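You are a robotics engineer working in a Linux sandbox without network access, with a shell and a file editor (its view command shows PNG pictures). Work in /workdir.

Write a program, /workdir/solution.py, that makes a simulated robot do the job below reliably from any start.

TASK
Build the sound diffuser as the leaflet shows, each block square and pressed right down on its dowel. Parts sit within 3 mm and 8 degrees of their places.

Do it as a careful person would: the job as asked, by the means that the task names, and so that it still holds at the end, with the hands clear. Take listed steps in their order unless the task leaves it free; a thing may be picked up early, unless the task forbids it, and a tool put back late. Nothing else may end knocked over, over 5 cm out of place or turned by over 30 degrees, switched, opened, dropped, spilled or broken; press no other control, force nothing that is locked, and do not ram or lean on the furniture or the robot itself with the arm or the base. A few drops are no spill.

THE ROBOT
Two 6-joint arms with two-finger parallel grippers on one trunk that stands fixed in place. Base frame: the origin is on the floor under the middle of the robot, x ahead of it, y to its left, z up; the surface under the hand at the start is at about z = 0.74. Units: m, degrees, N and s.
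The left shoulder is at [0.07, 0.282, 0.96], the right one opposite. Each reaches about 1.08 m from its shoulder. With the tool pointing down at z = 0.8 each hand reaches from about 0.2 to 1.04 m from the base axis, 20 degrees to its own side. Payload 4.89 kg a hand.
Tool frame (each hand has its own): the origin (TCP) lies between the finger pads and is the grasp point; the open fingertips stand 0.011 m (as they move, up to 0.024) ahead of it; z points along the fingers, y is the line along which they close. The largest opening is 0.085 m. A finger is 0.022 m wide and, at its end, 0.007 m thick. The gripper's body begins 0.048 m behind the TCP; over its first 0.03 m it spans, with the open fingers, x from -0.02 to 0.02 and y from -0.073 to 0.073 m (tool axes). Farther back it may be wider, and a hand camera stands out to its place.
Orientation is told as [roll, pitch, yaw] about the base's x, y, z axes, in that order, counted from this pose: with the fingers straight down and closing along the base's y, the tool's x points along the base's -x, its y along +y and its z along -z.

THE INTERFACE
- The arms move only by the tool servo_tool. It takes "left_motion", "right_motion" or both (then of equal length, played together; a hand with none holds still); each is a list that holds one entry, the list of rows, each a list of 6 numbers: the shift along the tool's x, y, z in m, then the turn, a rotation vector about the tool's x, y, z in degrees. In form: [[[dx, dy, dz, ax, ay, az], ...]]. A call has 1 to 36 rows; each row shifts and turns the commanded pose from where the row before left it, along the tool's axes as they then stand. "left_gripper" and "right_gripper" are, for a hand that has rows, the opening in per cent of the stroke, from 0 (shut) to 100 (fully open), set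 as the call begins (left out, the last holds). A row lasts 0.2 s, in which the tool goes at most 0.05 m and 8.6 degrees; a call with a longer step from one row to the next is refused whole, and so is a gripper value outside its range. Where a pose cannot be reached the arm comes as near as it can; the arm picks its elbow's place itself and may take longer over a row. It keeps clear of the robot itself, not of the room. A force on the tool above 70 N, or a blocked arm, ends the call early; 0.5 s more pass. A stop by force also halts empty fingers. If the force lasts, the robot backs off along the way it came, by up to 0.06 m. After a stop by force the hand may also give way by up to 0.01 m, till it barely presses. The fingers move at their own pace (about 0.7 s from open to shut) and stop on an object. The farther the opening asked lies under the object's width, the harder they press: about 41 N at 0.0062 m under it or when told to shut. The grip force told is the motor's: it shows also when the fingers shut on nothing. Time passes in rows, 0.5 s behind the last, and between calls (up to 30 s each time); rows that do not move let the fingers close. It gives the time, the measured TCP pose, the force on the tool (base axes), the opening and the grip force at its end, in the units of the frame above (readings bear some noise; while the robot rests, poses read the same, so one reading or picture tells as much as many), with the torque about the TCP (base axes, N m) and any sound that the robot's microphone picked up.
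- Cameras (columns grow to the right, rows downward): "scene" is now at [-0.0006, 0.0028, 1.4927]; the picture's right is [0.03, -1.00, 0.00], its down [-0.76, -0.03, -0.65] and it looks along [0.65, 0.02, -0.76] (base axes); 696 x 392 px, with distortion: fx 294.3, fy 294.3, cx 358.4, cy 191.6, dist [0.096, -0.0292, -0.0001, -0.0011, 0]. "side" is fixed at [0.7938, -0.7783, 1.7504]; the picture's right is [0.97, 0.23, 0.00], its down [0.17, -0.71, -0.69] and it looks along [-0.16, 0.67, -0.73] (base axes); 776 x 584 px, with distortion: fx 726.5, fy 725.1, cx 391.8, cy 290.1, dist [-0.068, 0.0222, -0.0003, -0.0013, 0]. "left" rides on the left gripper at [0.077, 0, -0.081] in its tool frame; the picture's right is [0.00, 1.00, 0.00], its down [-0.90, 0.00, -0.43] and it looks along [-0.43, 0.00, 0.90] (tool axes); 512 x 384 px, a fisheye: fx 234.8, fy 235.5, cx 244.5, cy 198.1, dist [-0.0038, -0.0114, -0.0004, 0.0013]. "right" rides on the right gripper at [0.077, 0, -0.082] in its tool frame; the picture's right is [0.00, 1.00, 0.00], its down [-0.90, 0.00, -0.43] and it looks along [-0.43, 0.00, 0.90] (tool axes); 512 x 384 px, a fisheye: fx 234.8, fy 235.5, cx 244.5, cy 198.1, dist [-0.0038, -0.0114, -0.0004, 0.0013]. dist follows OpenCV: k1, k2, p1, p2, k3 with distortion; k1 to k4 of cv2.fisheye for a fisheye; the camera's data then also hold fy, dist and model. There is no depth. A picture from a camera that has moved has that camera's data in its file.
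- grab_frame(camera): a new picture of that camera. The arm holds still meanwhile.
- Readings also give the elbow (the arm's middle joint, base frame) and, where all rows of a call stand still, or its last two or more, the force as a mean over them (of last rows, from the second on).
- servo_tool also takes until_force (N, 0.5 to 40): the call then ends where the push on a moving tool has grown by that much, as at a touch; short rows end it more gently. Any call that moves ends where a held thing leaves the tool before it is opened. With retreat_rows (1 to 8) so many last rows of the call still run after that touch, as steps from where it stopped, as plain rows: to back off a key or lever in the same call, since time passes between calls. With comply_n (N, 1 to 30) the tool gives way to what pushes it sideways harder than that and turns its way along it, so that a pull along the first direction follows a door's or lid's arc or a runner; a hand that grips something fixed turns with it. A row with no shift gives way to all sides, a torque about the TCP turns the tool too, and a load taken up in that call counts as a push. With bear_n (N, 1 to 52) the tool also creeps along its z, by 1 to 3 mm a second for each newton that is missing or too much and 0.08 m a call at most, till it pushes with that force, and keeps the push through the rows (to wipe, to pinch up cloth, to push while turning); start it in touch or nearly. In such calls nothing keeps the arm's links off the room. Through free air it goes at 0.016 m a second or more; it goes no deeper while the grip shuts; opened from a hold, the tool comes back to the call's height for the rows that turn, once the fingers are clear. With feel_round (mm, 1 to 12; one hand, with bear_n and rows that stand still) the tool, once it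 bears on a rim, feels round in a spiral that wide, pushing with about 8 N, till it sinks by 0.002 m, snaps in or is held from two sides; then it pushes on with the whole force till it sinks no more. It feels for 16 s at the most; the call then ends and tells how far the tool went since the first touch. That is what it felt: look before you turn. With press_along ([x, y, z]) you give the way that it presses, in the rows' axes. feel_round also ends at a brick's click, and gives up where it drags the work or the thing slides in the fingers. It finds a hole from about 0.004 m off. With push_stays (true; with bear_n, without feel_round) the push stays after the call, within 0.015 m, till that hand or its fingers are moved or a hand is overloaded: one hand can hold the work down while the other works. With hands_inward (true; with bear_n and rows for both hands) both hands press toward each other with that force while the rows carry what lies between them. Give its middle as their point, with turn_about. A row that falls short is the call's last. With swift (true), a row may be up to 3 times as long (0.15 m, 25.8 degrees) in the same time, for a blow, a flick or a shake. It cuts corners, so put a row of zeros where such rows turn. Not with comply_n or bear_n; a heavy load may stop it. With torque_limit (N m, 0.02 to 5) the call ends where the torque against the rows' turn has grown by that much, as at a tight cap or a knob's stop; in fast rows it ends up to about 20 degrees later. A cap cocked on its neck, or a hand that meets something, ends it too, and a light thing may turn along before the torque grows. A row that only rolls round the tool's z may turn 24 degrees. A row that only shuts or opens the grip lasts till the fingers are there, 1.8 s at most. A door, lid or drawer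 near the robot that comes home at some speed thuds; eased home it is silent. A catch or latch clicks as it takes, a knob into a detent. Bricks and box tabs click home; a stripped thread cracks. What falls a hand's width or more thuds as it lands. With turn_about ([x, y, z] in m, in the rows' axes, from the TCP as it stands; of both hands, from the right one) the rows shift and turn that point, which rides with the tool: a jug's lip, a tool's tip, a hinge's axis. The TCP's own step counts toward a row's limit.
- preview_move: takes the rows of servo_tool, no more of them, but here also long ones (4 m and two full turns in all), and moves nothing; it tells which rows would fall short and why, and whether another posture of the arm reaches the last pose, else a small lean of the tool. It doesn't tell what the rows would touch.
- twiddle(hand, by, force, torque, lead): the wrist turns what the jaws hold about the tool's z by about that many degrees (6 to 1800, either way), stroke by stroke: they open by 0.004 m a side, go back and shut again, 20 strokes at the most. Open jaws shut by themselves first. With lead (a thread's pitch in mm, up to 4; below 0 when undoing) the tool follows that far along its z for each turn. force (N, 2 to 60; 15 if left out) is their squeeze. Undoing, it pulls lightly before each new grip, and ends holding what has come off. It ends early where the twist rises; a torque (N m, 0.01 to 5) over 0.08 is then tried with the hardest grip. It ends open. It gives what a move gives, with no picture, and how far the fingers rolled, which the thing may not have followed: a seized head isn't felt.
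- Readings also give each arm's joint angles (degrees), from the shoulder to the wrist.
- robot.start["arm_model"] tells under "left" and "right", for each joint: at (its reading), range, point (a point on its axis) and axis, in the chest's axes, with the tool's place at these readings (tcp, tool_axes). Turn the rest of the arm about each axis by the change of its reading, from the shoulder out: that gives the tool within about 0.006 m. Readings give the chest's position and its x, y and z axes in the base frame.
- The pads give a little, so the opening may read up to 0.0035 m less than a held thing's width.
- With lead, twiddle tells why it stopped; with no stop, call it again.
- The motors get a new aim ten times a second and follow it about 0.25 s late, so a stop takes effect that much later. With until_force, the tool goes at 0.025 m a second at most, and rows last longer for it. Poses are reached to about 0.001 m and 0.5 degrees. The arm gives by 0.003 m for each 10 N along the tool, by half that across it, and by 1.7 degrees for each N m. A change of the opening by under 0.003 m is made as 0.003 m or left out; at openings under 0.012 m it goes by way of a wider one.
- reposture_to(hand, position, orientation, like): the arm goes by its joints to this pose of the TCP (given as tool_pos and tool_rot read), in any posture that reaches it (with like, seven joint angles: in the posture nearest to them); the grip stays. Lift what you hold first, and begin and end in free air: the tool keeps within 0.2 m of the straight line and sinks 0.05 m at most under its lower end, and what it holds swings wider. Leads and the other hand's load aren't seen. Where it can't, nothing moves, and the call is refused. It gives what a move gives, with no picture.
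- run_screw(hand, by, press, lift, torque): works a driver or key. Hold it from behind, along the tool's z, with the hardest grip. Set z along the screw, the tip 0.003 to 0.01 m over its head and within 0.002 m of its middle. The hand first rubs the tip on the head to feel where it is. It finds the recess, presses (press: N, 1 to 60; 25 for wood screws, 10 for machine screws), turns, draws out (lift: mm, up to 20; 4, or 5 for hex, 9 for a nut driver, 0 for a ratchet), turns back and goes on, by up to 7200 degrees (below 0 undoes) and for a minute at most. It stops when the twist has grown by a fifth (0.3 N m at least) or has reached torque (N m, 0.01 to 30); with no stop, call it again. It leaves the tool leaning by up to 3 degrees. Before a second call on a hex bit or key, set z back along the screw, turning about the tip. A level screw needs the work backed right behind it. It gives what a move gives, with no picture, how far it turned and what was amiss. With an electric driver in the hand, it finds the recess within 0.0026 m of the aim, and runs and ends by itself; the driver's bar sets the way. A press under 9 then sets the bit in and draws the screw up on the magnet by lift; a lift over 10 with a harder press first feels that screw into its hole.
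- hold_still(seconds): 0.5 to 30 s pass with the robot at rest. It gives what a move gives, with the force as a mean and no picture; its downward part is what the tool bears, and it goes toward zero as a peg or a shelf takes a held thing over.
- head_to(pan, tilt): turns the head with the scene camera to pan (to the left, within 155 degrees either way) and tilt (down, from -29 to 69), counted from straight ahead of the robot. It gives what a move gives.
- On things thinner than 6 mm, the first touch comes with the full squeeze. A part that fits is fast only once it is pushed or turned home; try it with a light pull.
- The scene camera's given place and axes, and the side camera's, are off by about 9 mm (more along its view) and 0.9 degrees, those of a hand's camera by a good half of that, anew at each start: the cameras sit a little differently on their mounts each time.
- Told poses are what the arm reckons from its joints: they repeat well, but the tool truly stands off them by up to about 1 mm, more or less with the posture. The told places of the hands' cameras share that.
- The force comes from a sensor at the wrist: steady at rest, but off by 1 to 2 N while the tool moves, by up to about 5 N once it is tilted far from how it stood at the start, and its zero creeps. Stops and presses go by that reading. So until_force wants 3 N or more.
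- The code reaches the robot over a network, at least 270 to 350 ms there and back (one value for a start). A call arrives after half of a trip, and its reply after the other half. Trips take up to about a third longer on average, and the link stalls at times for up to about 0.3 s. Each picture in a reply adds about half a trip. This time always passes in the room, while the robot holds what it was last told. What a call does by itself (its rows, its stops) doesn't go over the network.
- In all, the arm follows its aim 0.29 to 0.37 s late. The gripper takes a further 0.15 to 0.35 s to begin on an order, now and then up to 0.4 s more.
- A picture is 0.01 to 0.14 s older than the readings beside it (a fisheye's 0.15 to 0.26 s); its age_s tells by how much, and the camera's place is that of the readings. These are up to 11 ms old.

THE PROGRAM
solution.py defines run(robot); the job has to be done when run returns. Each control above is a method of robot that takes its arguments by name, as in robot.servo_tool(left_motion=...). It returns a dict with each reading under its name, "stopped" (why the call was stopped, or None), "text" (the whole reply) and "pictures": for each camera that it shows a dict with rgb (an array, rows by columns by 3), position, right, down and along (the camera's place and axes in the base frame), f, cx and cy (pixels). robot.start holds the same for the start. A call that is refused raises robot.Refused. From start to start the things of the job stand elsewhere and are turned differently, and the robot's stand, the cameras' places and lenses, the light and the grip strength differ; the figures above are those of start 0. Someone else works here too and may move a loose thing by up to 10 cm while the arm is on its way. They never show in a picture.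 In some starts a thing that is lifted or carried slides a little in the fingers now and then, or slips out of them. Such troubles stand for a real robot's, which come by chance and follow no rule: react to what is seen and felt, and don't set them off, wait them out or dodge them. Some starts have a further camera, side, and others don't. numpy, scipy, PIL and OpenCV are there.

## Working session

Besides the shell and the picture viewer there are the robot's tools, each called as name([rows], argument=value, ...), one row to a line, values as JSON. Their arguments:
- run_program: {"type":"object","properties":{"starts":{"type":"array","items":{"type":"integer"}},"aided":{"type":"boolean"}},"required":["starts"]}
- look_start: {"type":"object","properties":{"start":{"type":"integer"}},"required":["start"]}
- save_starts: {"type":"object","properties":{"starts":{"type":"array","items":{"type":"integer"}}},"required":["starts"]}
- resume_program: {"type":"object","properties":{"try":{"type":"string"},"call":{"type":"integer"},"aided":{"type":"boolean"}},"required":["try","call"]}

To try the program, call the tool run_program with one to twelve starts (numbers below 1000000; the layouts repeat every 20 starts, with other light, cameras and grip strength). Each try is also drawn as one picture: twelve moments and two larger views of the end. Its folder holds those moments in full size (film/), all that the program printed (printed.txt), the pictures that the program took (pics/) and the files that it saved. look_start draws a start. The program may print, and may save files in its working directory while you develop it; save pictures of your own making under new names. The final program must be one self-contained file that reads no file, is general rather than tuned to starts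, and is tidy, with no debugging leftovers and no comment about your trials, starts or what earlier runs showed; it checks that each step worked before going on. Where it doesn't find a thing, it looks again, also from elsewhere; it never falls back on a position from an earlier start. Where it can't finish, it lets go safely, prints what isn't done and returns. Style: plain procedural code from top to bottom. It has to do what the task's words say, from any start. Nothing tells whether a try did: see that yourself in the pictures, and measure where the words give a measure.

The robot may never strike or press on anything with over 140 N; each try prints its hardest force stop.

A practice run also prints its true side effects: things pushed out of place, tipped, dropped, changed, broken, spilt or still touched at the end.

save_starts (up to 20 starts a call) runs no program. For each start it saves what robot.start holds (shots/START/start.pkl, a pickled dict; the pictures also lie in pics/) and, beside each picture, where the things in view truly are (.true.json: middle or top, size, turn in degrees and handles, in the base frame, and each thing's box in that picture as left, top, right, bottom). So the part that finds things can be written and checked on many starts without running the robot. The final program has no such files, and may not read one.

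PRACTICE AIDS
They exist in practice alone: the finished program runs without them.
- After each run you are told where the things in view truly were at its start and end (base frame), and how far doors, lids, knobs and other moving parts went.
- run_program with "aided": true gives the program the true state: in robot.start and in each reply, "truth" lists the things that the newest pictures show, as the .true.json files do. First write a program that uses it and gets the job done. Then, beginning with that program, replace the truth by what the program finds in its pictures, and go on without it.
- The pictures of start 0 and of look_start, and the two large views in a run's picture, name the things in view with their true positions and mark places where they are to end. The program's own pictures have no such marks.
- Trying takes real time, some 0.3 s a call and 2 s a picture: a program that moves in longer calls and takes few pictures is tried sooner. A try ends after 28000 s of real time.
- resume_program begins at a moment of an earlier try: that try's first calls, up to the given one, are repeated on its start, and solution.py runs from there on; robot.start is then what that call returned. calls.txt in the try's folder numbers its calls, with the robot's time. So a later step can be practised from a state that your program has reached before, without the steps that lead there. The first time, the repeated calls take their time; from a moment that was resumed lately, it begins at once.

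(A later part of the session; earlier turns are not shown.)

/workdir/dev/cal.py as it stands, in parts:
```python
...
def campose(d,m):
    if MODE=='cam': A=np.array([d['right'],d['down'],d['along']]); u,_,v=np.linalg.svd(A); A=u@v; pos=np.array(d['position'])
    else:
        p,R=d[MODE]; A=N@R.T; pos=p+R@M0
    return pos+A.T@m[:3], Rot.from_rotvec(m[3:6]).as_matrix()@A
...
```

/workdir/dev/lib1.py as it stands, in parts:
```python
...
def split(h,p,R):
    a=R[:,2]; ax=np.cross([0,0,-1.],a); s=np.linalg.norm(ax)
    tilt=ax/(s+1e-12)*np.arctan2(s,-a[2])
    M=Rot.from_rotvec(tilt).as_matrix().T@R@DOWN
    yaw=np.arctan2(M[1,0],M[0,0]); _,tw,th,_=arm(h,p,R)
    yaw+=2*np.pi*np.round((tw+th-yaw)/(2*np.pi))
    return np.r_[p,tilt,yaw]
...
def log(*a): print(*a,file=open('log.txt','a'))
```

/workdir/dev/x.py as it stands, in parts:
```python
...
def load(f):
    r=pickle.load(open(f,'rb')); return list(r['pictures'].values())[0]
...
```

View /workdir/dev/a.png

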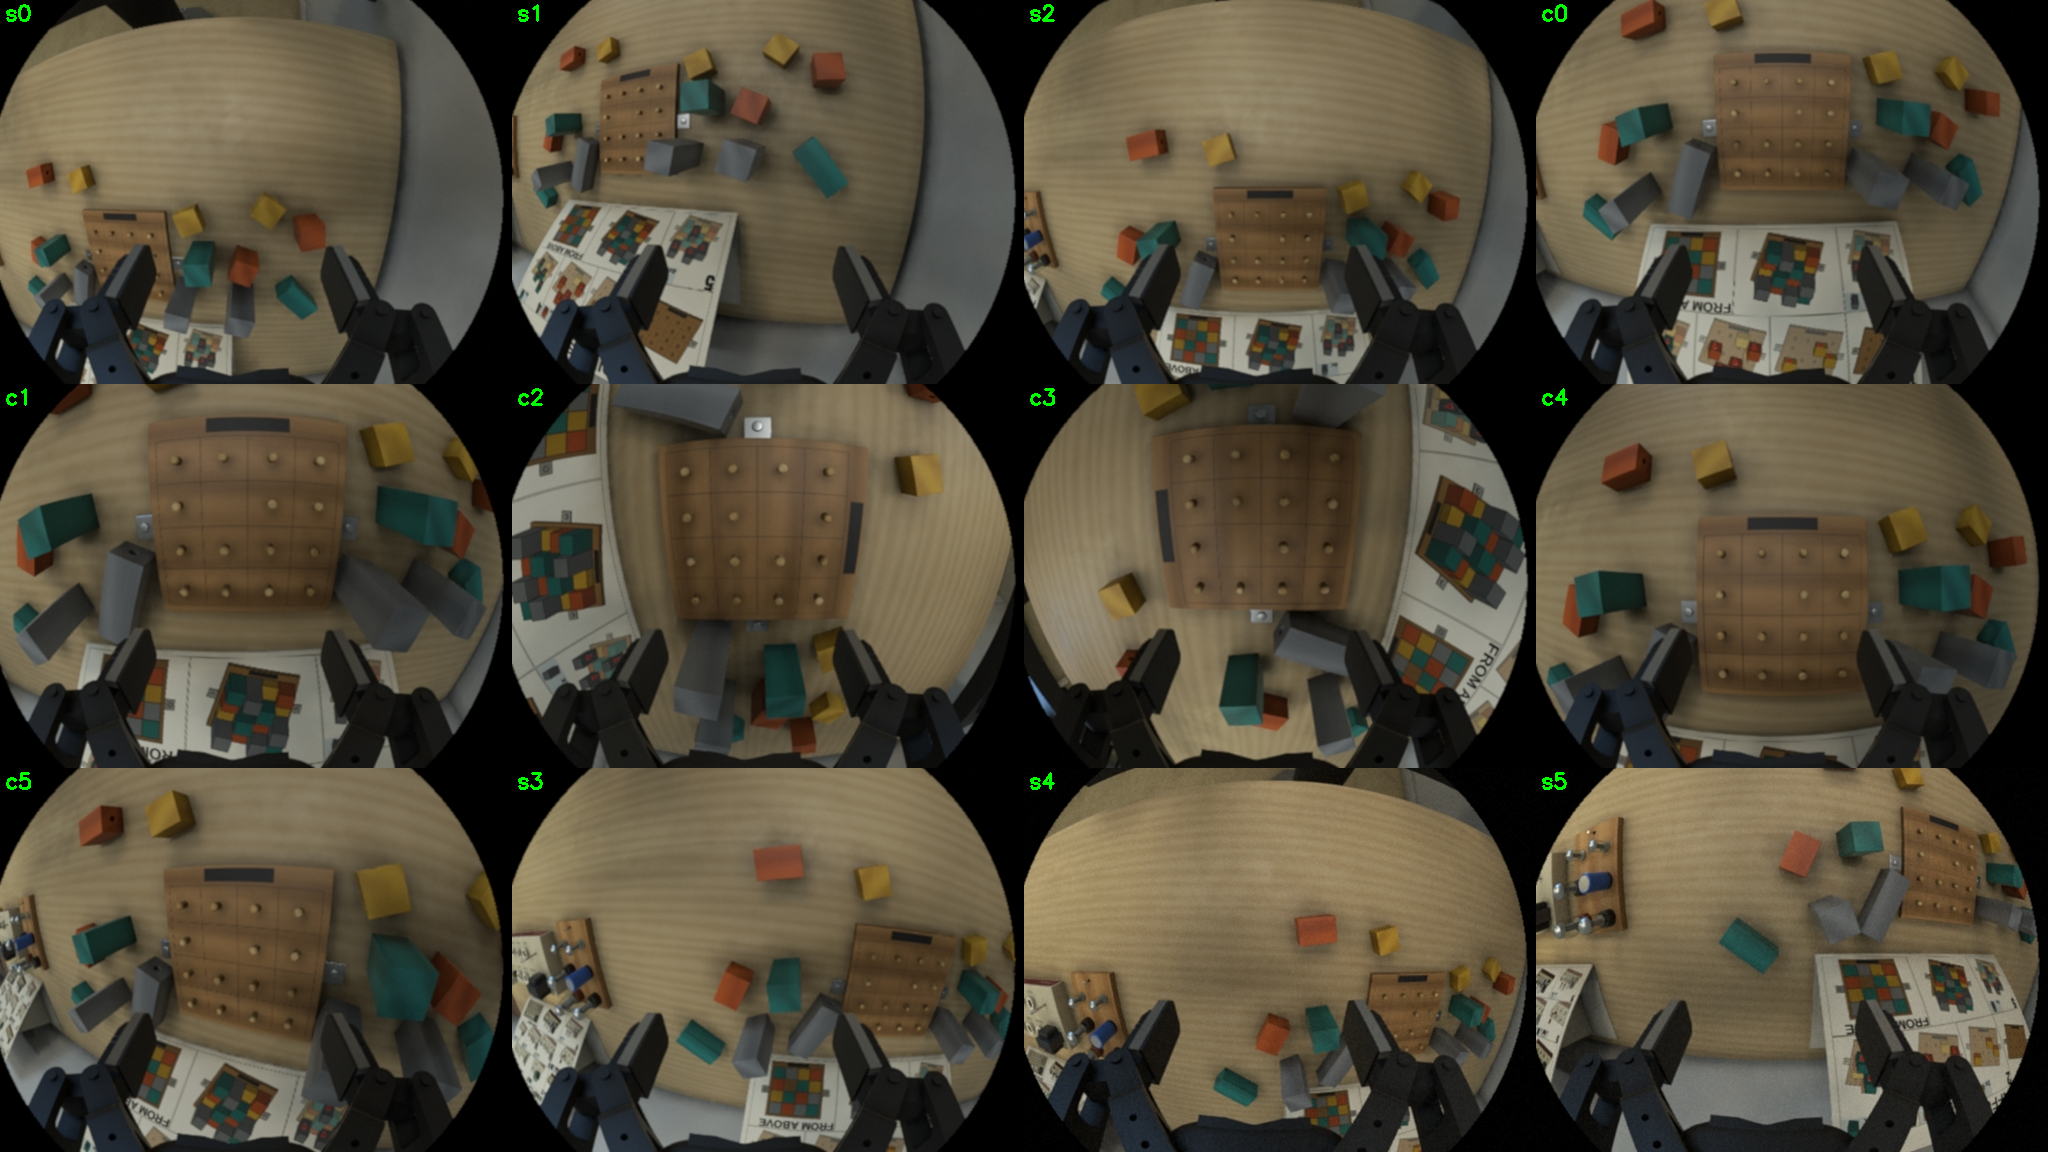

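View /workdir/start0/pics/000_side.png

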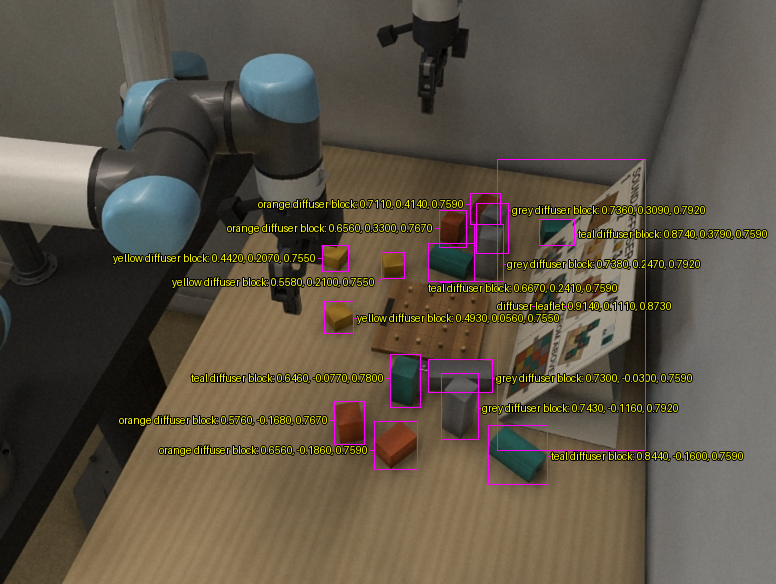

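```bash
mkdir -p /workdir/src; cd /workdir; cat > src/a_head.py <<'EOF'
"""Build the sound diffuser: fifteen blocks pressed onto the dowels of the board.

The hand cameras are calibrated on the board's printed grid, then the table is surveyed.
The blocks go on in the leaflet's order, shortest first. One that lies down, or that the
left hand can't take from straight above, is first stood up on the free table in front.
Poses are 4 x 4 matrices in the base frame; a block's z runs from its hole to its top.
"""
from itertools import product
from types import SimpleNamespace

import cv2
import numpy as np
from scipy.ndimage import gaussian_filter1d
from scipy.optimize import least_squares, minimize
from scipy.spatial.transform import Rotation

# The kit.
YELLOW, ORANGE, TEAL, GREY, BARE, HIDDEN = range(6)
NAMES = ("yellow", "orange", "teal", "grey")
LENGTHS = (0.030, 0.055, 0.080, 0.105)
HALF = 0.019
PITCH = 0.040
BOARD_THICKNESS = 0.012
DOWEL = 0.012
LEAFLET = (0.193, 0.420, 0.265)
# The leaflet's view from above, with the board's black strip below the last row.
PLAN = ((TEAL, GREY, ORANGE, GREY),
        (GREY, ORANGE, TEAL, YELLOW),
        (YELLOW, TEAL, None, ORANGE),
        (ORANGE, YELLOW, GREY, TEAL))

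# The robot.
SIDES = {"left": 1, "right": -1}
TABLE_HEIGHT = 0.74
STROKE = 0.085
TIP = 0.023
REACH = 0.79
UP = np.array([0.0, 0.0, 1.0])
DOWN = np.diag([-1.0, 1.0, -1.0])
CAMERA_PLACE = np.array([0.077, 0.0, -0.0815])
CAMERA_AXES = np.array([[0, 1, 0], [-0.9026, 0, -0.4305], [-0.4305, 0, 0.9026]]).T

world = SimpleNamespace()


class Setback(Exception):
    """A step didn't work; the table has to be looked over before going on."""


# ---------------------------------------------------------------- geometry

def turn(vector):
    return Rotation.from_rotvec(vector).as_matrix()


def euler(roll=0.0, pitch=0.0, yaw=0.0):
    return Rotation.from_euler("xyz", [roll, pitch, yaw], degrees=True).as_matrix()


def pose(place=(0, 0, 0), axes=np.eye(3)):
    result = np.eye(4)
    result[:3, :3], result[:3, 3] = axes, place
    return result


def nudged(frame, change):
    """The frame shifted and turned by six numbers in its own axes."""
    return frame @ pose(change[:3], turn(change[3:6]))


def raised(frame, height):
    return pose(UP * height) @ frame


def to_base(frame, points):
    return np.asarray(points) @ frame[:3, :3].T + frame[:3, 3]


def to_local(frame, points):
    return (np.asarray(points) - frame[:3, 3]) @ frame[:3, :3]


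def unit(vectors):
    return vectors / (np.linalg.norm(vectors, axis=-1, keepdims=True) + 1e-12)


def lattice(*axes):
    return np.stack(np.meshgrid(*axes, indexing="ij"), -1).squeeze()


def half_size(block):
    return np.array([HALF, HALF, LENGTHS[block.colour] / 2])


def box_planes(frame, half):
    normals = np.vstack([frame[:3, :3].T, -frame[:3, :3].T])
    return np.c_[normals, -normals @ frame[:3, 3] - np.r_[half, half]]


def leaflet_planes():
    """The folded leaflet as a tent; its frame lies in the middle of its front foot."""
    depth, width, height = LEAFLET
    front = unit(np.array([-height, 0, depth / 2]))
    planes = np.array([[*front, 0], [-front[0], 0, front[2], front[0] * depth], [0, 1, 0, -width / 2],
                       [0, -1, 0, -width / 2], [0, 0, 1, -height], [0, 0, -1, 0]])
    return planes @ np.linalg.inv(world.leaflet)


def distances(points, solids):
    """From each point to each solid, which is given by its six planes."""
    beyond = (points @ solids[..., :3].reshape(-1, 3).T).reshape(len(points), -1, 6) + solids[..., 3]
    return np.sqrt((np.maximum(beyond, 0) ** 2).sum(-1)) + np.minimum(beyond.max(-1), 0)


def screened(eye, points, solids):
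    """Whether one of the solids stands between the eye and each point."""
    start = solids[..., :3] @ eye + solids[..., 3]
    slope = np.einsum("skc,nc->nsk", solids[..., :3], points - eye) + 1e-12
    crossing = -start / slope
    enter = np.where(slope < 0, crossing, 0).max(-1)
    leave = np.where(slope > 0, crossing, 1).min(-1)
    return (enter < leave).any(-1)


def hand_spheres(gap):
    """The gripper as spheres (x, y, z, radius) in its tool frame."""
    tip = 0.0245 - 0.0135 * (gap / STROKE) ** 2.6
    spheres = [(0, 0, z, 0.04) for z in np.arange(-0.10, -0.22, -0.028)]
    for side in (-1, 1):
        for back, out, radius in ((0.004, 0.004, 0.004), (0.011, 0.004, 0.0045), (0.019, 0.006, 0.006),
                                  (0.029, 0.009, 0.008), (0.040, 0.014, 0.011), (0.052, 0.021, 0.012)):
            for x in (-1, 0, 1):
                spheres.append((x * max(0.0115 - radius, 0.004), side * (gap / 2 + out), tip - back, radius))
        for x in (-0.008, 0.008):
            spheres.append((x, side * (gap / 2 + 0.008), tip - 0.060, 0.013))
            spheres.append((x, side * (gap / 4 + 0.033), tip - 0.078, 0.016))
            spheres.append((2 * x, side * 0.014, -0.068, 0.020))
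    return np.array(spheres)

EOF
cat > src/b_see.py <<'EOF'

# ---------------------------------------------------------------- pictures

def camera_pose(view, mount=None):
    if view.hand is None:
        return view.tool
    mount = world.mounts[view.hand] if mount is None else mount
    return nudged(view.tool @ pose(CAMERA_PLACE, CAMERA_AXES), mount)


def project(view, points, camera=None):
    local = to_local(camera_pose(view) if camera is None else camera, points)
    lens, k = view.lens, view.lens["dist"]
    radius = np.hypot(local[..., 0], local[..., 1]) + 1e-12
    if lens["model"] == "fisheye":
        angle = np.minimum(np.arctan2(radius, local[..., 2]), 1.7)
        bent = angle * np.polyval([k[3], k[2], k[1], k[0], 1], angle ** 2)
    else:
        slope = np.minimum(radius / np.maximum(local[..., 2], 1e-3), 1.6)
        bent = slope * np.polyval([k[4], k[1], k[0], 1], slope ** 2)
    return local[..., :2] * (bent / radius)[..., None] * [lens["f"], lens["fy"]] + [lens["cx"], lens["cy"]]


def sample(image, pixels, how=cv2.INTER_LINEAR, outside=0):
    grid = pixels.reshape(len(pixels), -1, 2).astype(np.float32)
    values = cv2.remap(image, grid, None, how, borderValue=outside)
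    return values.reshape(pixels.shape[:-1] + image.shape[2:])


def labels_at(view, points):
    return sample(view.labels, project(view, points), cv2.INTER_NEAREST, HIDDEN)


def silhouette(view, frame, corners, grow=0):
    mask = np.zeros(view.rgb.shape[:2], np.uint8)
    for half_way in ((corners[:, None] + corners[None]) / 2, ):
        pixels = project(view, to_base(frame, half_way.reshape(-1, 3)))
        cv2.fillConvexPoly(mask, cv2.convexHull(np.round(pixels).astype(np.int32)), 1)
    return cv2.dilate(mask, np.ones((2 * grow + 1,) * 2)) > 0


def make_view(picture, hand=None, tool=None, gap=STROKE):
    """A picture with its tints (log red/green, log blue/green) and the part that is of use."""
    if hand is None:
        tool = pose(picture["position"], np.array([picture[k] for k in ("right", "down", "along")]).T)
    rgb = picture["rgb"].astype(np.float32)
    logs = np.log(cv2.GaussianBlur(rgb, (0, 0), 1.0) + 4)
    lens = {k: picture[k] for k in ("f", "fy", "cx", "cy", "dist", "model")}
    view = SimpleNamespace(hand=hand, tool=tool, lens=lens, rgb=rgb, logs=logs,
                           tints=logs[..., ::2] - logs[..., 1:2], free=np.ones(rgb.shape[:2], np.uint8))
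    if hand is not None:
        view.free[:] = 0
        cv2.circle(view.free, (round(lens["cx"]), round(lens["cy"])), round(lens["f"] * 1.02), 1, -1)
        view.lit = view.free.copy()
        spheres = hand_spheres(gap)
        centres = to_base(tool, spheres[:, :3])
        ranges = np.linalg.norm(centres - camera_pose(view)[:3, 3], axis=1)
        for pixel, size in zip(project(view, centres), lens["f"] * (spheres[:, 3] + 0.003) / ranges):
            cv2.circle(view.free, tuple(int(v) for v in pixel), int(size), 0, -1)
    return view


def table_points(x_range, y_range, step):
    """A grid on the table, given in the board's axes."""
    return to_base(world.board, lattice(np.arange(*x_range, step), np.arange(*y_range, step), [-BOARD_THICKNESS]))


def learn_table_tint(views):
    points = table_points((-0.3, 0.1), (-0.4, 0.4), 0.008)
    tints = []
    for view in views:
        pixels = project(view, points)
        tints.append(sample(view.tints, pixels)[sample(view.free, pixels, cv2.INTER_NEAREST) > 0])
    world.tints[views[0].hand] = np.median(np.vstack(tints), axis=0)


def classify(view):
    """Gives each pixel a share in each block colour and a label, going by its tint against the table's."""
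    red, blue = np.moveaxis(view.tints - world.tints[view.hand], -1, 0)
    margins = (np.minimum(-0.25 - blue, 0.28 - red) / 0.12, (red - 0.28) / 0.14, (-0.27 - red) / 0.2,
               np.minimum((blue - 0.5 * red - 0.105) / 0.08, (red + 0.27) / 0.1))
    view.shares = np.clip(np.stack(margins) + 0.5, 0, 1).astype(np.float32)
    view.labels = np.where(view.shares.max(0) > 0.5, view.shares.argmax(0), BARE).astype(np.uint8)
    view.labels[view.free == 0] = HIDDEN


# ---------------------------------------------------------------- the board and the cameras

def spot_board(view):
    """Score and pose of the best match of a reddish plate with a black strip."""
    step, span = 0.003, 38
    points = lattice(np.arange(0.25, 1.15, step), np.arange(-0.6, 0.75, step), [TABLE_HEIGHT + BOARD_THICKNESS])
    pixels = project(view, points)
    seen = sample(view.free, pixels, cv2.INTER_NEAREST) > 0
    if seen.mean() < 0.05:
        return 0.0, np.eye(4)
    red = sample(view.tints, pixels)[..., 0]
    red = np.clip(red - np.median(red[seen]), -0.25, 0.25) * seen
    light = sample(view.logs, pixels).mean(-1)
    light = np.clip(light - cv2.GaussianBlur(light, (0, 0), 6), -0.6, 0.3) * seen
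    patch = step * lattice(np.arange(-span, span + 1), np.arange(-span, span + 1), [0])
    matches = []
    for yaw in range(-18, 19, 3):
        x, y, _ = np.moveaxis(patch @ euler(yaw=yaw), -1, 0)
        strip = (abs(x + 0.091) < 0.006) & (abs(y) < 0.035)
        around = (abs(x + 0.091) < 0.02) & (abs(y) < 0.06)
        plate = (abs(x + 0.006) < 0.094) & (abs(y) < 0.088) & ~strip
        score = (cv2.matchTemplate(red, np.float32(plate), cv2.TM_CCOEFF_NORMED)
                 + cv2.matchTemplate(light, np.float32(around / around.sum() - strip / strip.sum()), cv2.TM_CCORR))
        i, j = np.unravel_index(score.argmax(), score.shape)
        matches.append((score[i, j], pose(points[i + span, j + span], euler(yaw=yaw))))
    return max(matches, key=lambda match: match[0])


def match_grid(view):
    """Four points of the board and their pixels, from a search for its whole grid."""
    step, span, slack = 0.001, 105, 30
    axis = step * np.arange(-span - slack, span + slack + 1)
    flat = lattice(axis, axis, [0])
    light = np.log(sample(view.rgb[..., :2].mean(-1), project(view, to_base(world.board, flat))) + 5)
    sharp = cv2.GaussianBlur(light, (0, 0), 0.8)
    layers = [np.clip(cv2.GaussianBlur(light, (0, 0), sigmaX=a, sigmaY=b) - sharp, -limit, limit)
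              for a, b, limit in ((0.8, 3, 0.08), (3, 0.8, 0.08), (8, 8, 0.3))]
    corners = lattice([-0.06, 0.06], [-0.06, 0.06], [0]).reshape(-1, 3)
    best = -np.inf
    for yaw, scale in product(np.arange(-3, 3.1, 1.5), np.arange(0.92, 1.09, 0.02)):
        x, y, _ = np.moveaxis(flat[slack:-slack, slack:-slack] @ euler(yaw=yaw) / scale, -1, 0)
        inside = (abs(x) < 0.083) & (abs(y) < 0.083)
        masks = [inside * np.exp(-0.5 * (((v + PITCH / 2) % PITCH - PITCH / 2) / step) ** 2) for v in (x, y)]
        masks.append((abs(x + 0.091) < 0.006) & (abs(y) < 0.035))
        score = sum(weight * cv2.matchTemplate(layer, np.float32(mask / mask.sum()), cv2.TM_CCORR)
                    for layer, mask, weight in zip(layers, masks, (1, 1, 0.3)))
        if score.max() > best:
            best, (i, j) = score.max(), np.unravel_index(score.argmax(), score.shape)
            found = corners @ euler(yaw=yaw).T * scale + [(i - slack) * step, (j - slack) * step, 0]
    pixels = project(view, to_base(world.board, found))
    return np.tile(corners, (2, 1)), np.tile(pixels, (2, 1)), 0.5 * np.repeat(np.eye(2), 4, 0)


def cross_sections(view, frame, middles, alongs, offsets):
    """Pixels across short pieces of line, with each piece's middle pixel and normal."""
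    pixels = project(view, to_base(frame, middles[:, None] + alongs[:, None] * np.linspace(-1, 1, 9)[:, None]))
    normals = unit(pixels[:, -1] - pixels[:, 0])[:, ::-1] * [-1, 1]
    return pixels[:, :, None] + normals[:, None, None] * offsets[:, None], pixels[:, 4], normals


def peaks(strength, offsets, window):
    """Offset and height of each row's best peak, or a height of nought."""
    left, middle, right = strength[:, :-2], strength[:, 1:-1], strength[:, 2:]
    heights = np.where((middle >= left) & (middle >= right) & (abs(offsets[1:-1]) <= window), middle, 0)
    best = np.arange(len(heights)), (heights * np.exp(-0.7 * (offsets[1:-1] / window) ** 2)).argmax(1)
    between = 0.5 * (left - right) / np.minimum(left - 2 * middle + right, -1e-9)
    return offsets[1:-1][best[1]] + np.clip(between[best], -1, 1) * (offsets[1] - offsets[0]), heights[best]


def trace_grid(view, window):
    """Points on the board's grid lines, their pixels and weighted normals."""
    lines = lattice(PITCH * np.arange(-2, 3), PITCH * np.arange(-1.75, 2, 0.5), [0]).reshape(-1, 3)
    middles = np.vstack([lines, lines[:, [1, 0, 2]]])
    alongs = np.repeat([[0, 0.009, 0], [0.009, 0, 0]], len(lines), 0)
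    offsets = np.arange(-7, 7.01, 0.25)
    pixels, centres, normals = cross_sections(view, world.board, middles, alongs, offsets)
    light = sample(view.rgb[..., :2].mean(-1), pixels).mean(1)
    ridge = 16 * gaussian_filter1d(light / (light.mean(1, keepdims=True) + 3), 4, axis=1, order=2)
    shift, height = peaks(ridge, offsets, window)
    good = (height > 0.008) & (height < 0.12) & (sample(view.free, centres, cv2.INTER_NEAREST) > 0)
    weights = np.clip(height / 0.025, 0.3, 1)[:, None]
    return middles[good], (centres + normals * shift[:, None])[good], (normals * weights)[good]


def calibrate(views, board_spread):
    """Fits a camera's seat on its hand, and the board's pose, to the grid. Tells if the lines agree."""
    hand, first = views[0].hand, world.board
    spread = np.r_[[0.006] * 3, [0.01] * 3, board_spread]
    guess = np.r_[world.mounts[hand], np.zeros(6)]

    def misses(x):
        board = nudged(first, x[6:])
        return np.concatenate([((project(view, to_base(board, points), camera_pose(view, x[:6])) - pixels)
                                * normals).sum(1) for view, (points, pixels, normals) in zip(views, marks)])

    for window in (None, 4, 2, 1.5):
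        marks = [trace_grid(view, window) if window else match_grid(view) for view in views]
        guess = least_squares(lambda x: np.r_[misses(x) / 0.3, x / spread], guess, x_scale=0.001,
                              loss="cauchy" if window else "soft_l1").x
        world.mounts[hand], world.board = guess[:6], nudged(first, guess[6:])
    return (abs(misses(guess)) < 0.25).sum() > 20 * len(views)


# ---------------------------------------------------------------- what is on the table

def find_walls(views):
    """How far the bare table goes behind the board and to its left."""
    step = 0.004
    points = table_points((-0.3, 0.7), (-0.4, 0.8), step)
    labels = np.array([labels_at(view, points) for view in views])
    bare = (labels == BARE).sum(0) > 0.4 * (labels != HIDDEN).sum(0)
    local = to_local(world.board, points)
    limits = []
    for share, places in ((bare.mean(1), local[:, 0, 0]), (bare[:100].mean(0), local[0, :, 1])):
        limits.append(places[np.argmax((share < 0.04) & (places > 0.15) | (places == places[-1]))])
    world.walls = limits


def find_leaflet(views):
    """Finds the leaflet by the line where its white front meets the table."""
    step = 0.003
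    points = table_points((-0.05, 0.45), (-0.6, 0.6), step)
    paper = []
    for view in views:
        pixels = project(view, points)
        blue, seen = sample(view.logs, pixels)[..., 2], sample(view.labels, pixels, cv2.INTER_NEAREST, HIDDEN)
        paper.append(np.ma.array(np.clip(blue - np.median(blue[seen == BARE]), 0, 0.8), mask=seen == HIDDEN))
    paper = np.float32(np.ma.mean(np.ma.array(paper), axis=0).filled(0))
    patch = step * lattice(np.arange(-40, 41), np.arange(-85, 86), [0])
    matches = []
    for yaw in np.arange(-24, 24.1, 1.0):
        x, y, _ = np.moveaxis(patch @ euler(yaw=yaw), -1, 0)
        foot = (x > 0) & (x < 0.009) & (abs(y) < LEAFLET[1] / 2)
        around = (x > -0.009) & (x < 0.009) & (abs(y) < LEAFLET[1] / 2 + 0.03) & ~foot
        score = cv2.filter2D(paper, -1, np.float32(foot / foot.sum() - around / around.sum()))
        place = points[np.unravel_index(score.argmax(), score.shape)]
        matches.append((score.max(), pose(place, world.board[:3, :3] @ euler(yaw=yaw))))
    score, frame = max(matches, key=lambda match: match[0])
    if score > 0.15:
        world.leaflet = frame
    return score > 0.15


def hide_surroundings(view):
    """Drops the labels on the leaflet and the walls, whose colours are like the blocks'."""
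    depth, width, height = LEAFLET
    faces = [lattice([x], [y], [z]) for x, z in ((0, 0), (depth / 2, height), (depth, 0)) for y in (-width / 2, width / 2)]
    shares = np.linspace(0, 1, 12)[:, None, None, None]
    edges = (np.array(faces)[:, None] * shares + np.array(faces)[None] * (1 - shares)).reshape(-1, 3)
    view.labels[silhouette(view, world.leaflet, edges[::5], 5)] = HIDDEN
    corners = np.array([[-0.45, -0.55], [world.walls[0], -0.55], world.walls, [-0.45, world.walls[1]]]) - 0.006
    rim = np.vstack([np.linspace(a, b, 40) for a, b in zip(corners, np.roll(corners, -1, 0))])
    table = np.zeros_like(view.labels)
    pixels = project(view, to_base(world.board, np.c_[rim, np.full(len(rim), -BOARD_THICKNESS)]))
    cv2.fillPoly(table, [np.round(pixels).astype(np.int32)], 1)
    view.labels[(table == 0) & (view.labels >= GREY)] = HIDDEN


def screens(block):
    """The solids that may hide a block from a camera."""
    return np.array([leaflet_planes()] + [box_planes(other.pose, half_size(other) + 0.001)
                                          for other in world.blocks if other is not block])


def trace_edges(view, block, window, solids):
    """Points on a block's edges, the pixels where they show and weighted normals; also how many should show."""
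    half, eye = half_size(block), camera_pose(view)[:3, 3]
    facing = to_local(block.pose, eye)
    middles, alongs, outer = [], [], []
    for axis, first, second in product(range(3), (-1, 1), (-1, 1)):
        a, b = (axis + 1) % 3, (axis + 2) % 3
        faces = int(facing[a] * first > half[a]) + int(facing[b] * second > half[b])
        pieces = int(half[axis] / 0.006)
        for place in np.linspace(-1, 1, 2 * pieces + 1)[1::2] * (half[axis] - 0.002) if faces else ():
            middles.append(np.roll([place, first * half[a], second * half[b]], axis))
            alongs.append(np.roll([(half[axis] - 0.002) / pieces, 0, 0], axis))
            outer.append(faces == 1)
    middles, alongs, outer = np.array(middles), np.array(alongs), np.array(outer)
    offsets = np.arange(-window - 4, window + 4.01, 0.5)
    pixels, centres, normals = cross_sections(view, block.pose, middles, alongs, offsets)
    colours = sample(view.rgb, pixels).mean(1)
    slope = np.linalg.norm(gaussian_filter1d(colours, 1.6, axis=1, order=1), axis=2)
    slope /= np.linalg.norm(colours, axis=2).mean(1, keepdims=True) + 10
    share = sample(view.shares[block.colour], pixels).mean(1)
    before, after = np.roll(share, 5, 1), np.roll(share, -5, 1)
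    outward = np.sign(((centres - project(view, block.pose[:3, 3])) * normals).sum(1))[:, None]
    fitting = np.where(outer[:, None], 0.15 + np.maximum(outward * (before - after), 0), np.minimum(before, after))
    shift, height = peaks(slope * gaussian_filter1d(fitting, 3, axis=1), offsets, window)
    usable = view.lit if block is world.held else view.free
    visible = (sample(usable, centres, cv2.INTER_NEAREST) > 0) & ~screened(eye, to_base(block.pose, middles), solids)
    good = visible & (height > 0.004)
    weights = np.clip(height / 0.03, 0.2, 1)[:, None]
    swell = np.where(outer, outward[:, 0], 0) * weights[:, 0]
    return (middles[good], (centres + normals * shift[:, None])[good], (normals * weights)[good], swell[good],
            visible.sum())


def fit_edges(block, views, axes, spread, windows=(4, 2.5, 1.5)):
    """Moves a block onto its edges in the views; spread tells how freely along and about the axes.

    Returns the share of its visible edges that lie where the pictures have one.
    """
    solids, pivot = screens(block), pose(block.pose[:3, 3], axes)
    seat, cameras = np.linalg.inv(pivot) @ block.pose, [camera_pose(view) for view in views]
    spread, guess = np.r_[spread, 0.3], np.zeros(7)

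    def misses(x):
        frame = nudged(pivot, x * spread) @ seat
        return np.concatenate([((project(view, to_base(frame, points), camera) - pixels) * normals).sum(1)
                               + swell * x[6] * spread[6]
                               for view, camera, (points, pixels, normals, swell, _) in zip(views, cameras, marks)])

    for window in windows:
        marks = [trace_edges(view, block, window, solids) for view in views]
        start = misses(guess)
        slopes = np.array([misses(guess + 0.01 * step) - start for step in np.eye(7)]).T / 0.01
        change = np.zeros(7)
        for _ in range(8):
            weighted = slopes.T / (0.4 ** 2 + ((start + slopes @ change) * 2 / window) ** 2)
            change = -np.linalg.solve(weighted @ slopes + np.eye(7), weighted @ start + guess)
        guess += change
        block.pose = nudged(pivot, guess * spread) @ seat
    weights = np.concatenate([np.linalg.norm(mark[2], axis=1) for mark in marks])
    return (abs(misses(guess)) < 0.8 * weights).sum() / (sum(mark[4] for mark in marks) + 1)


def colour_share(block, views):
    """How much of a block's visible body has its colour, and on how many samples that rests."""
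    points = to_base(block.pose, lattice(*[np.linspace(-1, 1, 4)] * 3).reshape(-1, 3) * (half_size(block) - 0.003))
    solids = screens(block)
    labels = np.concatenate([labels_at(view, points)[~screened(camera_pose(view)[:3, 3], points, solids)]
                             for view in views])
    count = (labels != HIDDEN).sum()
    return (labels == block.colour).sum() / max(count, 1), count


def weigh_hole(block, views):
    """Adds what the views show of the two end faces to the block's record of dark spots."""
    angles = np.linspace(0, 2 * np.pi, 16, endpoint=False)
    ring = np.c_[np.cos(angles), np.sin(angles), 0 * angles]
    solids = screens(block)
    for view, end in product(views, (0, 1)):
        face = block.pose @ pose(UP * (2 * end - 1) * half_size(block)[2], euler(roll=180 * (1 - end)))
        eye = camera_pose(view)[:3, 3]
        sight = to_local(face, eye)
        breadth = 0.008 * view.lens["f"] * sight[2] / (sight @ sight)
        points = to_base(face, ring * np.array([0.002, 0.010])[:, None, None])
        if breadth < 2.5 or sight[2] < 0.3 * np.linalg.norm(sight) or screened(eye, points[1], solids).any():
            continue
        pixels = project(view, points)
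        if sample(view.free, pixels, cv2.INTER_NEAREST).all():
            spot, rim = np.log(sample(view.rgb.sum(-1), pixels) + 10)
            block.spots[end].append((breadth, np.percentile(rim, 30) - spot.mean()))


def hole_side(block):
    """1 where the hole is known to be at the block's foot, -1 at its head, else 0."""
    dark, sure = [], []
    for spots in block.spots:
        breadth, depth = np.array(spots + [(1.0, 0.0)]).T
        dark.append(np.average(depth, weights=breadth ** 2))
        sure.append(breadth.max() > 6)
    if max(dark) > 0.1 and max(dark) > 3 * min(dark):
        return 1 if dark[0] > dark[1] else -1
    if all(sure) and abs(dark[0] - dark[1]) > 0.03:
        return 1 if dark[0] > dark[1] else -1
    return 0


def new_block(colour, frame):
    return SimpleNamespace(colour=colour, pose=frame, placed=False, staged=False, spots=([], []))


def is_upright(block):
    return abs(block.pose[2, 2]) > 0.995


RESTING = (0.005, 0.005, 0.0003, 0.002, 0.002, 0.2)


def find_blocks(views):
    """Explains the coloured pixels by blocks that stand or lie on the table, the clearest first."""
    step, levels = 0.004, np.array([0.008, 0.022, 0.033, 0.048, 0.062, 0.074, 0.087, 0.099])
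    ground = table_points((-0.42, world.walls[0]), (-0.52, world.walls[1]), step)
    cells = ground + UP * levels[:, None, None, None]
    pixels = [project(view, cells.reshape(-1, cells.shape[2], 3)).astype(np.float32) for view in views]
    labels = np.array([sample(view.labels, spots, cv2.INTER_NEAREST, HIDDEN) for view, spots in zip(views, pixels)])
    labels = labels.reshape(len(views), *cells.shape[:3])
    seen, bare = (labels != HIDDEN).sum(0), (labels == BARE).sum(0)
    patch = step * lattice(np.arange(-15, 16), np.arange(-15, 16), [0])
    world.blocks = [block for block in world.blocks if block.placed]
    for colour, length in enumerate(LENGTHS):
        evidence = np.float32(((labels == colour).sum(0) - 2 * bare) / (seen + 1))
        wanted = sum(row.count(colour) for row in PLAN)
        for _ in range(wanted + 3):
            if sum(block.colour == colour for block in world.blocks) == wanted:
                break
            taken = np.array([box_planes(world.board, (0.1, 0.088, 0.2))]
                             + [box_planes(block.pose, half_size(block)) for block in world.blocks])
            likely = evidence > 0
            evidence[likely] -= 2 * (distances(cells[likely], taken).min(1) < 0.001)
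            options = []
            for lying in (False, True):
                height, reach = (2 * HALF, length / 2) if lying else (length, HALF)
                layer, matches = evidence[levels < height].mean(0), []
                for yaw in range(0, 180 if lying else 90, 6):
                    x, y, _ = np.moveaxis(abs(patch @ euler(yaw=yaw)), -1, 0)
                    plan = np.clip((reach - x) / step + 0.5, 0, 1) * np.clip((HALF - y) / step + 0.5, 0, 1)
                    score = cv2.filter2D(layer, -1, np.float32(plan / plan.sum()))
                    place = ground[np.unravel_index(score.argmax(), score.shape)] + UP * height / 2
                    matches.append((score.max(), pose(place, world.board[:3, :3] @ euler(0, 90 * lying, yaw))))
                options.append(max(matches, key=lambda match: match[0]))
            best = max(score for score, _ in options)
            if best < 0.1:
                break
            rivals = [new_block(colour, frame) for score, frame in options if score > best - 0.25]
            marks = [fit_edges(block, views, np.eye(3), RESTING) + colour_share(block, views)[0] for block in rivals]
            block = rivals[np.argmax(marks)]
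            block.mark = (best, marks)
            if max(marks) > 1.1:
                world.blocks.append(block)
            else:
                evidence[np.linalg.norm(cells - block.pose[:3, 3], axis=-1) < 0.015] = -1
    for block in world.blocks:
        if not block.placed:
            block.fit = fit_edges(block, views, np.eye(3), RESTING, (2.5, 1.5))
            weigh_hole(block, views)

EOF
cat > dev/off.py <<'EOF'
import sys,pickle,time,numpy as np,cv2,glob
np.set_printoptions(precision=2,suppress=True,linewidth=200)
exec(open('/workdir/src/a_head.py').read()+open('/workdir/src/b_see.py').read())
def truth_blocks(truth):
    out=[]
    for t in truth:
        c=t['name'].split()[0]
        if c in NAMES: out.append(new_block(NAMES.index(c),pose(t['centre'],euler(0,90 if t['tilt']>45 else 0,t['yaw']))))
    return out
def compare(b,tb):
    t=min([t for t in tb if t.colour==b.colour],key=lambda t:np.linalg.norm(t.pose[:3,3]-b.pose[:3,3]))
    d=(b.pose[:3,3]-t.pose[:3,3])*1000
    ax=b.pose[:3,2]@t.pose[:3,2]
    M=abs(t.pose[:3,:3].T@b.pose[:3,:3]); ang=np.degrees(np.arccos(min(1,M.max(1).min())))
    return d,ang,ax
def paint(view):
    col=np.array([[0,220,255],[0,80,255],[160,160,0],[255,0,255],[0,0,0],[60,60,60]],np.uint8)
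    im=view.rgb[...,::-1].astype(np.uint8).copy(); m=view.labels!=BARE
    im[m]=im[m]//2+col[view.labels[m]]//2
    return im
def wire(im,view,b,col=(0,255,0),k=1):
    h=half_size(b)
    for a,f,s in product(range(3),(-1,1),(-1,1)):
        P=np.array([np.roll([t,f,s],a) for t in np.linspace(-1,1,6)])*h
        cv2.polylines(im,[np.int32(((project(view,to_base(b.pose,P))+.5)*k-.5)*16)],False,col,1,cv2.LINE_AA,4)
def mont(ims,n=4,f='/workdir/dev/a.png'):
    ims=list(ims)
    while len(ims)%n: ims.append(ims[0]*0)
    cv2.imwrite(f,np.vstack([np.hstack(ims[i:i+n]) for i in range(0,len(ims),n)]))
EOF
cat > dev/t1.py <<'EOF'
exec(open('/workdir/dev/off.py').read())
for s in map(int,sys.argv[1].split(',')):
    sh=pickle.load(open(f'runs/003_start{s}/shots.pkl','rb')); t0=time.time()
    world.mounts={h:np.zeros(6) for h in SIDES}; world.tints={}; world.blocks=[]; world.held=None
    st=pickle.load(open(f'shots/{s}/start.pkl','rb'))
    sp=[spot_board(make_view(st['pictures']['scene']))]
    world.board=sp[0][1]
    V=[]
    for d in sh[:-1]:
        v=make_view(d,d['cam'],pose(*d['tool']),d['gap']); v.name=d['name']; V.append(v)
    ok=calibrate([v for v in V if v.hand=='left' and v.name[0]=='c'],[.02,.02,.002,1e-5,1e-5,.1])
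    ok2=calibrate([v for v in V if v.hand=='right' and v.name[0]=='c'],[1e-5]*6)
    t1=time.time()
    for h in SIDES: learn_table_tint([v for v in V if v.hand==h])
    for v in V: classify(v)
    find_walls(V); okl=find_leaflet(V)
    tr=sh[-1]['truth']; lf=[t for t in tr if 'diffuser leaflet' in t['name']][0]
    print(s,sp[0][0],ok,ok2,'board',world.board[:3,3]*1000,[world.mounts[h]*1000 for h in SIDES],'walls',np.array(world.walls)*100)
    print('  leaflet',okl,(to_base(world.leaflet,[LEAFLET[0]/2,0,0])-lf['centre'])[:2]*1000,np.degrees(np.arctan2(world.leaflet[1,0],world.leaflet[0,0])),lf['yaw'])
    for v in V: hide_surroundings(v)
    t2=time.time()
    find_blocks(V); tb=truth_blocks(tr)
    print('  times',t1-t0,t2-t1,time.time()-t2,len(world.blocks))
    for b in world.blocks:
        d,ang,ax=compare(b,tb)
        if len(sys.argv)>2 or abs(d).max()>1.5 or ang>2 or abs(ax)<.9 or (not is_upright(b) and hole_side(b)*ax<.5):
            print('   ',NAMES[b.colour],d,'%.1f'%ang,'ax %.1f'%ax,is_upright(b),hole_side(b),np.array([b.mark[0],*b.mark[1],b.fit]),[np.array(x).T.round(2).tolist() for x in b.spots] if not is_upright(b) else '')
ims=[]
for v in V[:12]:
    im=paint(v)
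    for b in world.blocks: wire(im,v,b)
    ims.append(im)
mont(ims)
EOF
python dev/t1.py 7 all
```

```text
Traceback (most recent call last):
  File "/workdir/dev/t1.py", line 17, in <module>
    tr=sh[-1]['truth']; lf=[t for t in tr if 'diffuser leaflet' in t['name']][0]
                           ~~~~~~~~~~~~~~~~~~~~~~~~~~~~~~~~~~~~~~~~~~~~~~~~~~^^^
IndexError: list index out of range
```

View /workdir/dev/a.png

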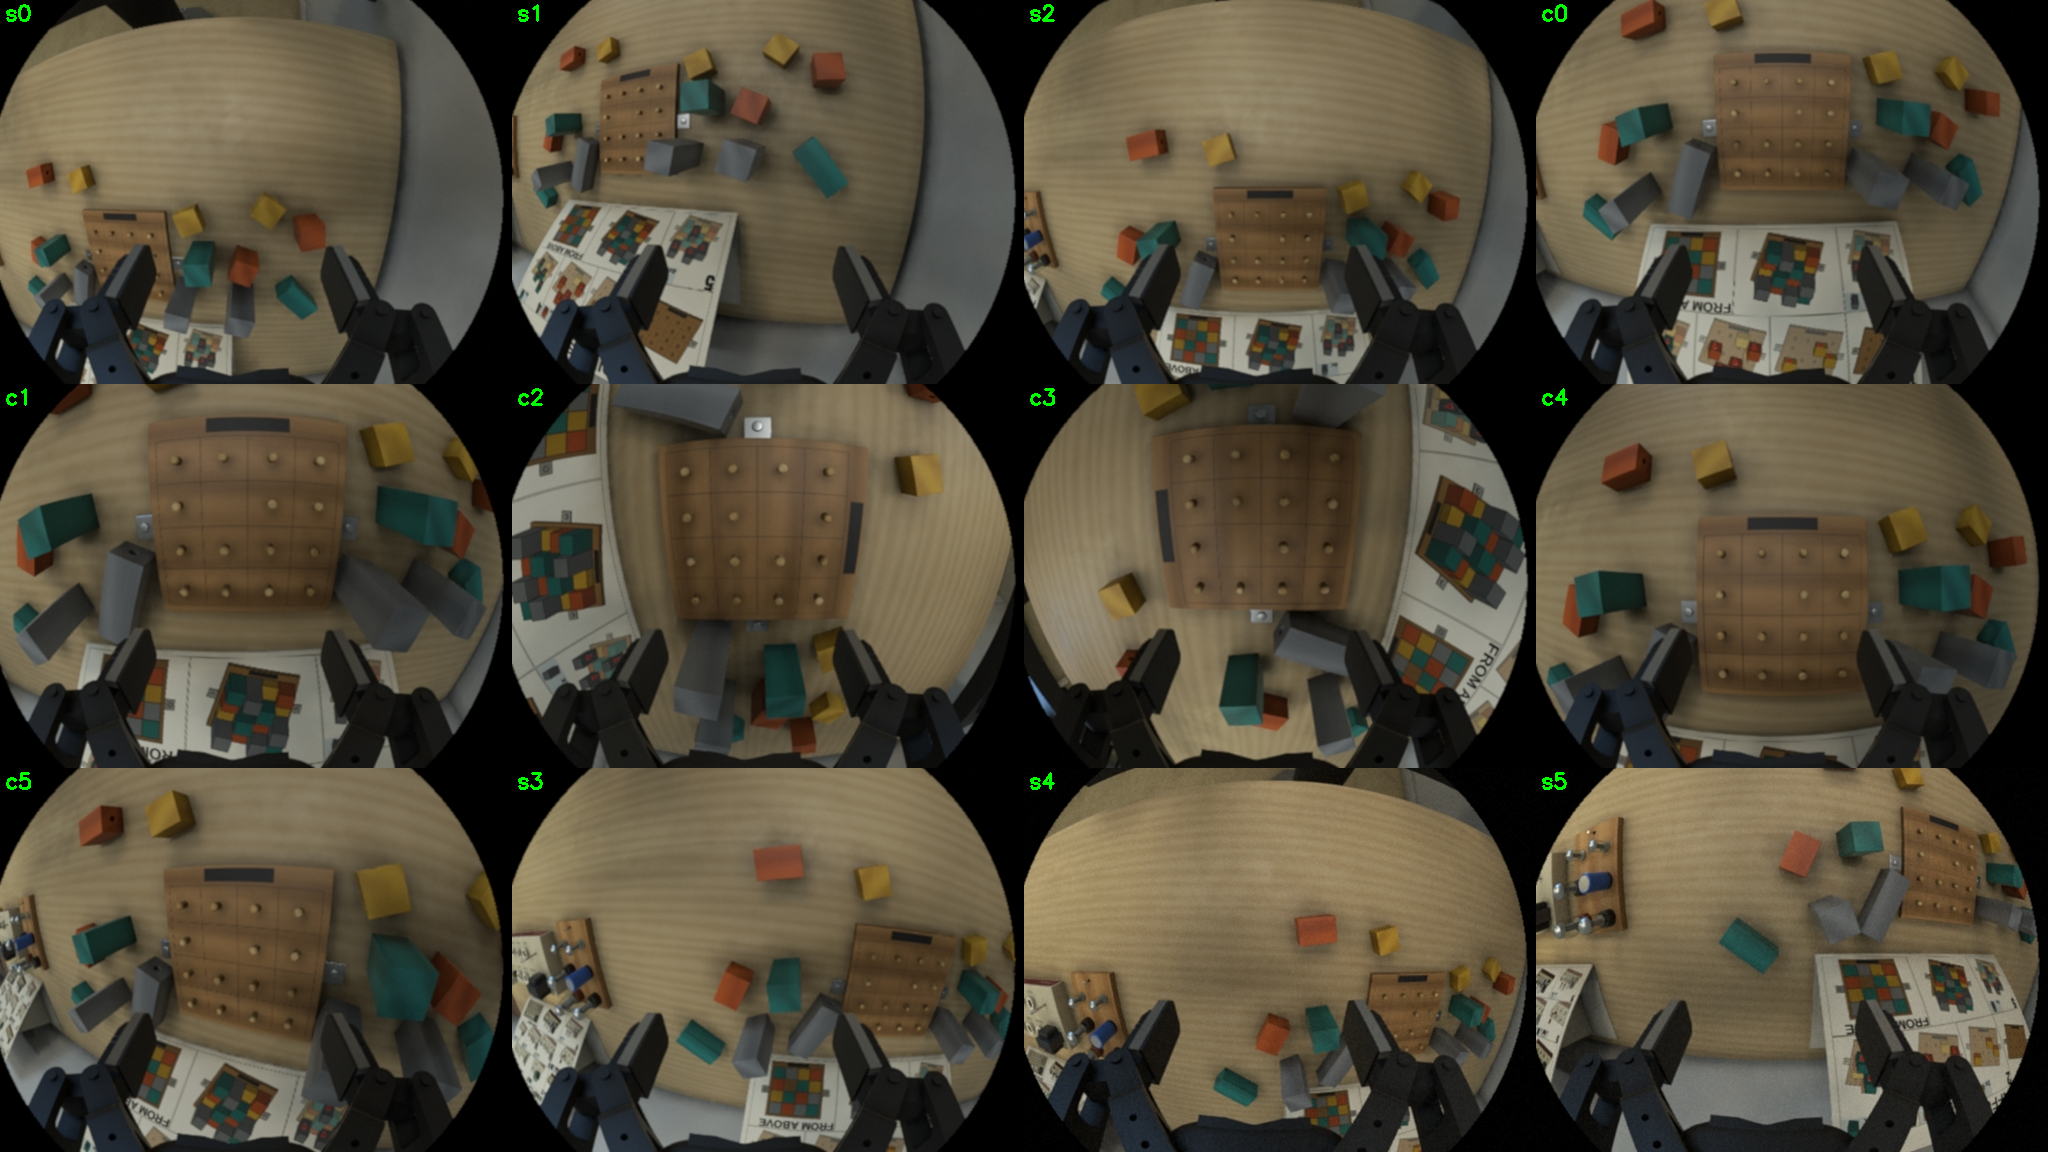

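```bash
cd /workdir; cat >> dev/off.py <<'EOF'
import json
def layout(s):
    out=[]
    for f in glob.glob(f'/workdir/shots/{s%20}/pics/*.true.json'):
        for t in json.load(open(f))['things']:
            if not any(t['name']==o['name'] and t['centre']==o['centre'] for o in out): out.append(t)
    return out
EOF
python - <<'EOF'
exec(open('/workdir/dev/off.py').read())
for s in range(20):
    L=layout(s); print(s,len(truth_blocks(L)),[(t['name'],t['centre'],t['yaw']) for t in L if 'block' not in t['name'] and abs(t['centre'][1]-0.1)<0.3][:4])
EOF
```

```text
0 15 [('diffuser leaflet', [0.914, 0.111, 0.873], -93.0)]
1 15 [('diffuser leaflet', [0.852, 0.12, 0.873], -94.0)]
2 15 []
3 15 []
4 15 [('diffuser leaflet', [0.971, 0.147, 0.873], -88.0)]
5 15 []
6 15 []
7 15 []
8 15 [('diffuser leaflet', [0.888, 0.051, 0.873], -85.0)]
9 15 [('diffuser leaflet', [0.852, 0.131, 0.873], -83.0)]
10 15 []
11 15 [('diffuser leaflet', [0.909, 0.104, 0.873], -93.0)]
12 15 [('diffuser leaflet', [0.852, 0.021, 0.873], -87.0)]
13 15 []
14 15 []
15 15 []
16 15 []
17 15 [('diffuser leaflet', [0.904, 0.085, 0.873], -92.0)]
18 15 [('diffuser leaflet', [0.88, 0.085, 0.873], -91.0)]
19 15 [('diffuser leaflet', [0.867, 0.178, 0.873], -92.0)]
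```

```bash
cd /workdir; python - <<'EOF'
exec(open('/workdir/dev/off.py').read())
for s in (0,2,3,7,10):
    L=layout(s); print(s,[(t['name'],t['centre'],t['yaw']) for t in L if 'block' not in t['name']][:6])
ims=[cv2.resize(cv2.imread(f'shots/{s}/pics/000_scene.png')[60:260,200:520],None,fx=1.25,fy=1.25) for s in (0,2,3,5,6,7,10,13,14,15,16,1)]
mont(ims)
EOF
sed -i "s/lf=\[t for t in tr if 'diffuser leaflet' in t\['name'\]\]\[0\]/lf=([t for t in layout(s) if 'diffuser leaflet' in t['name']]+[dict(centre=[0,0,0],yaw=0)])[0]/" dev/t1.py
```

```text
0 [('diffuser leaflet', [0.914, 0.111, 0.873], -93.0)]
2 []
3 [('preamp valve', [0.715, -0.392, 0.775], -90.0)]
7 [('preamp valve', [0.615, -0.492, 0.775], -90.0)]
10 [('preamp valve', [0.665, -0.442, 0.775], -90.0)]
```

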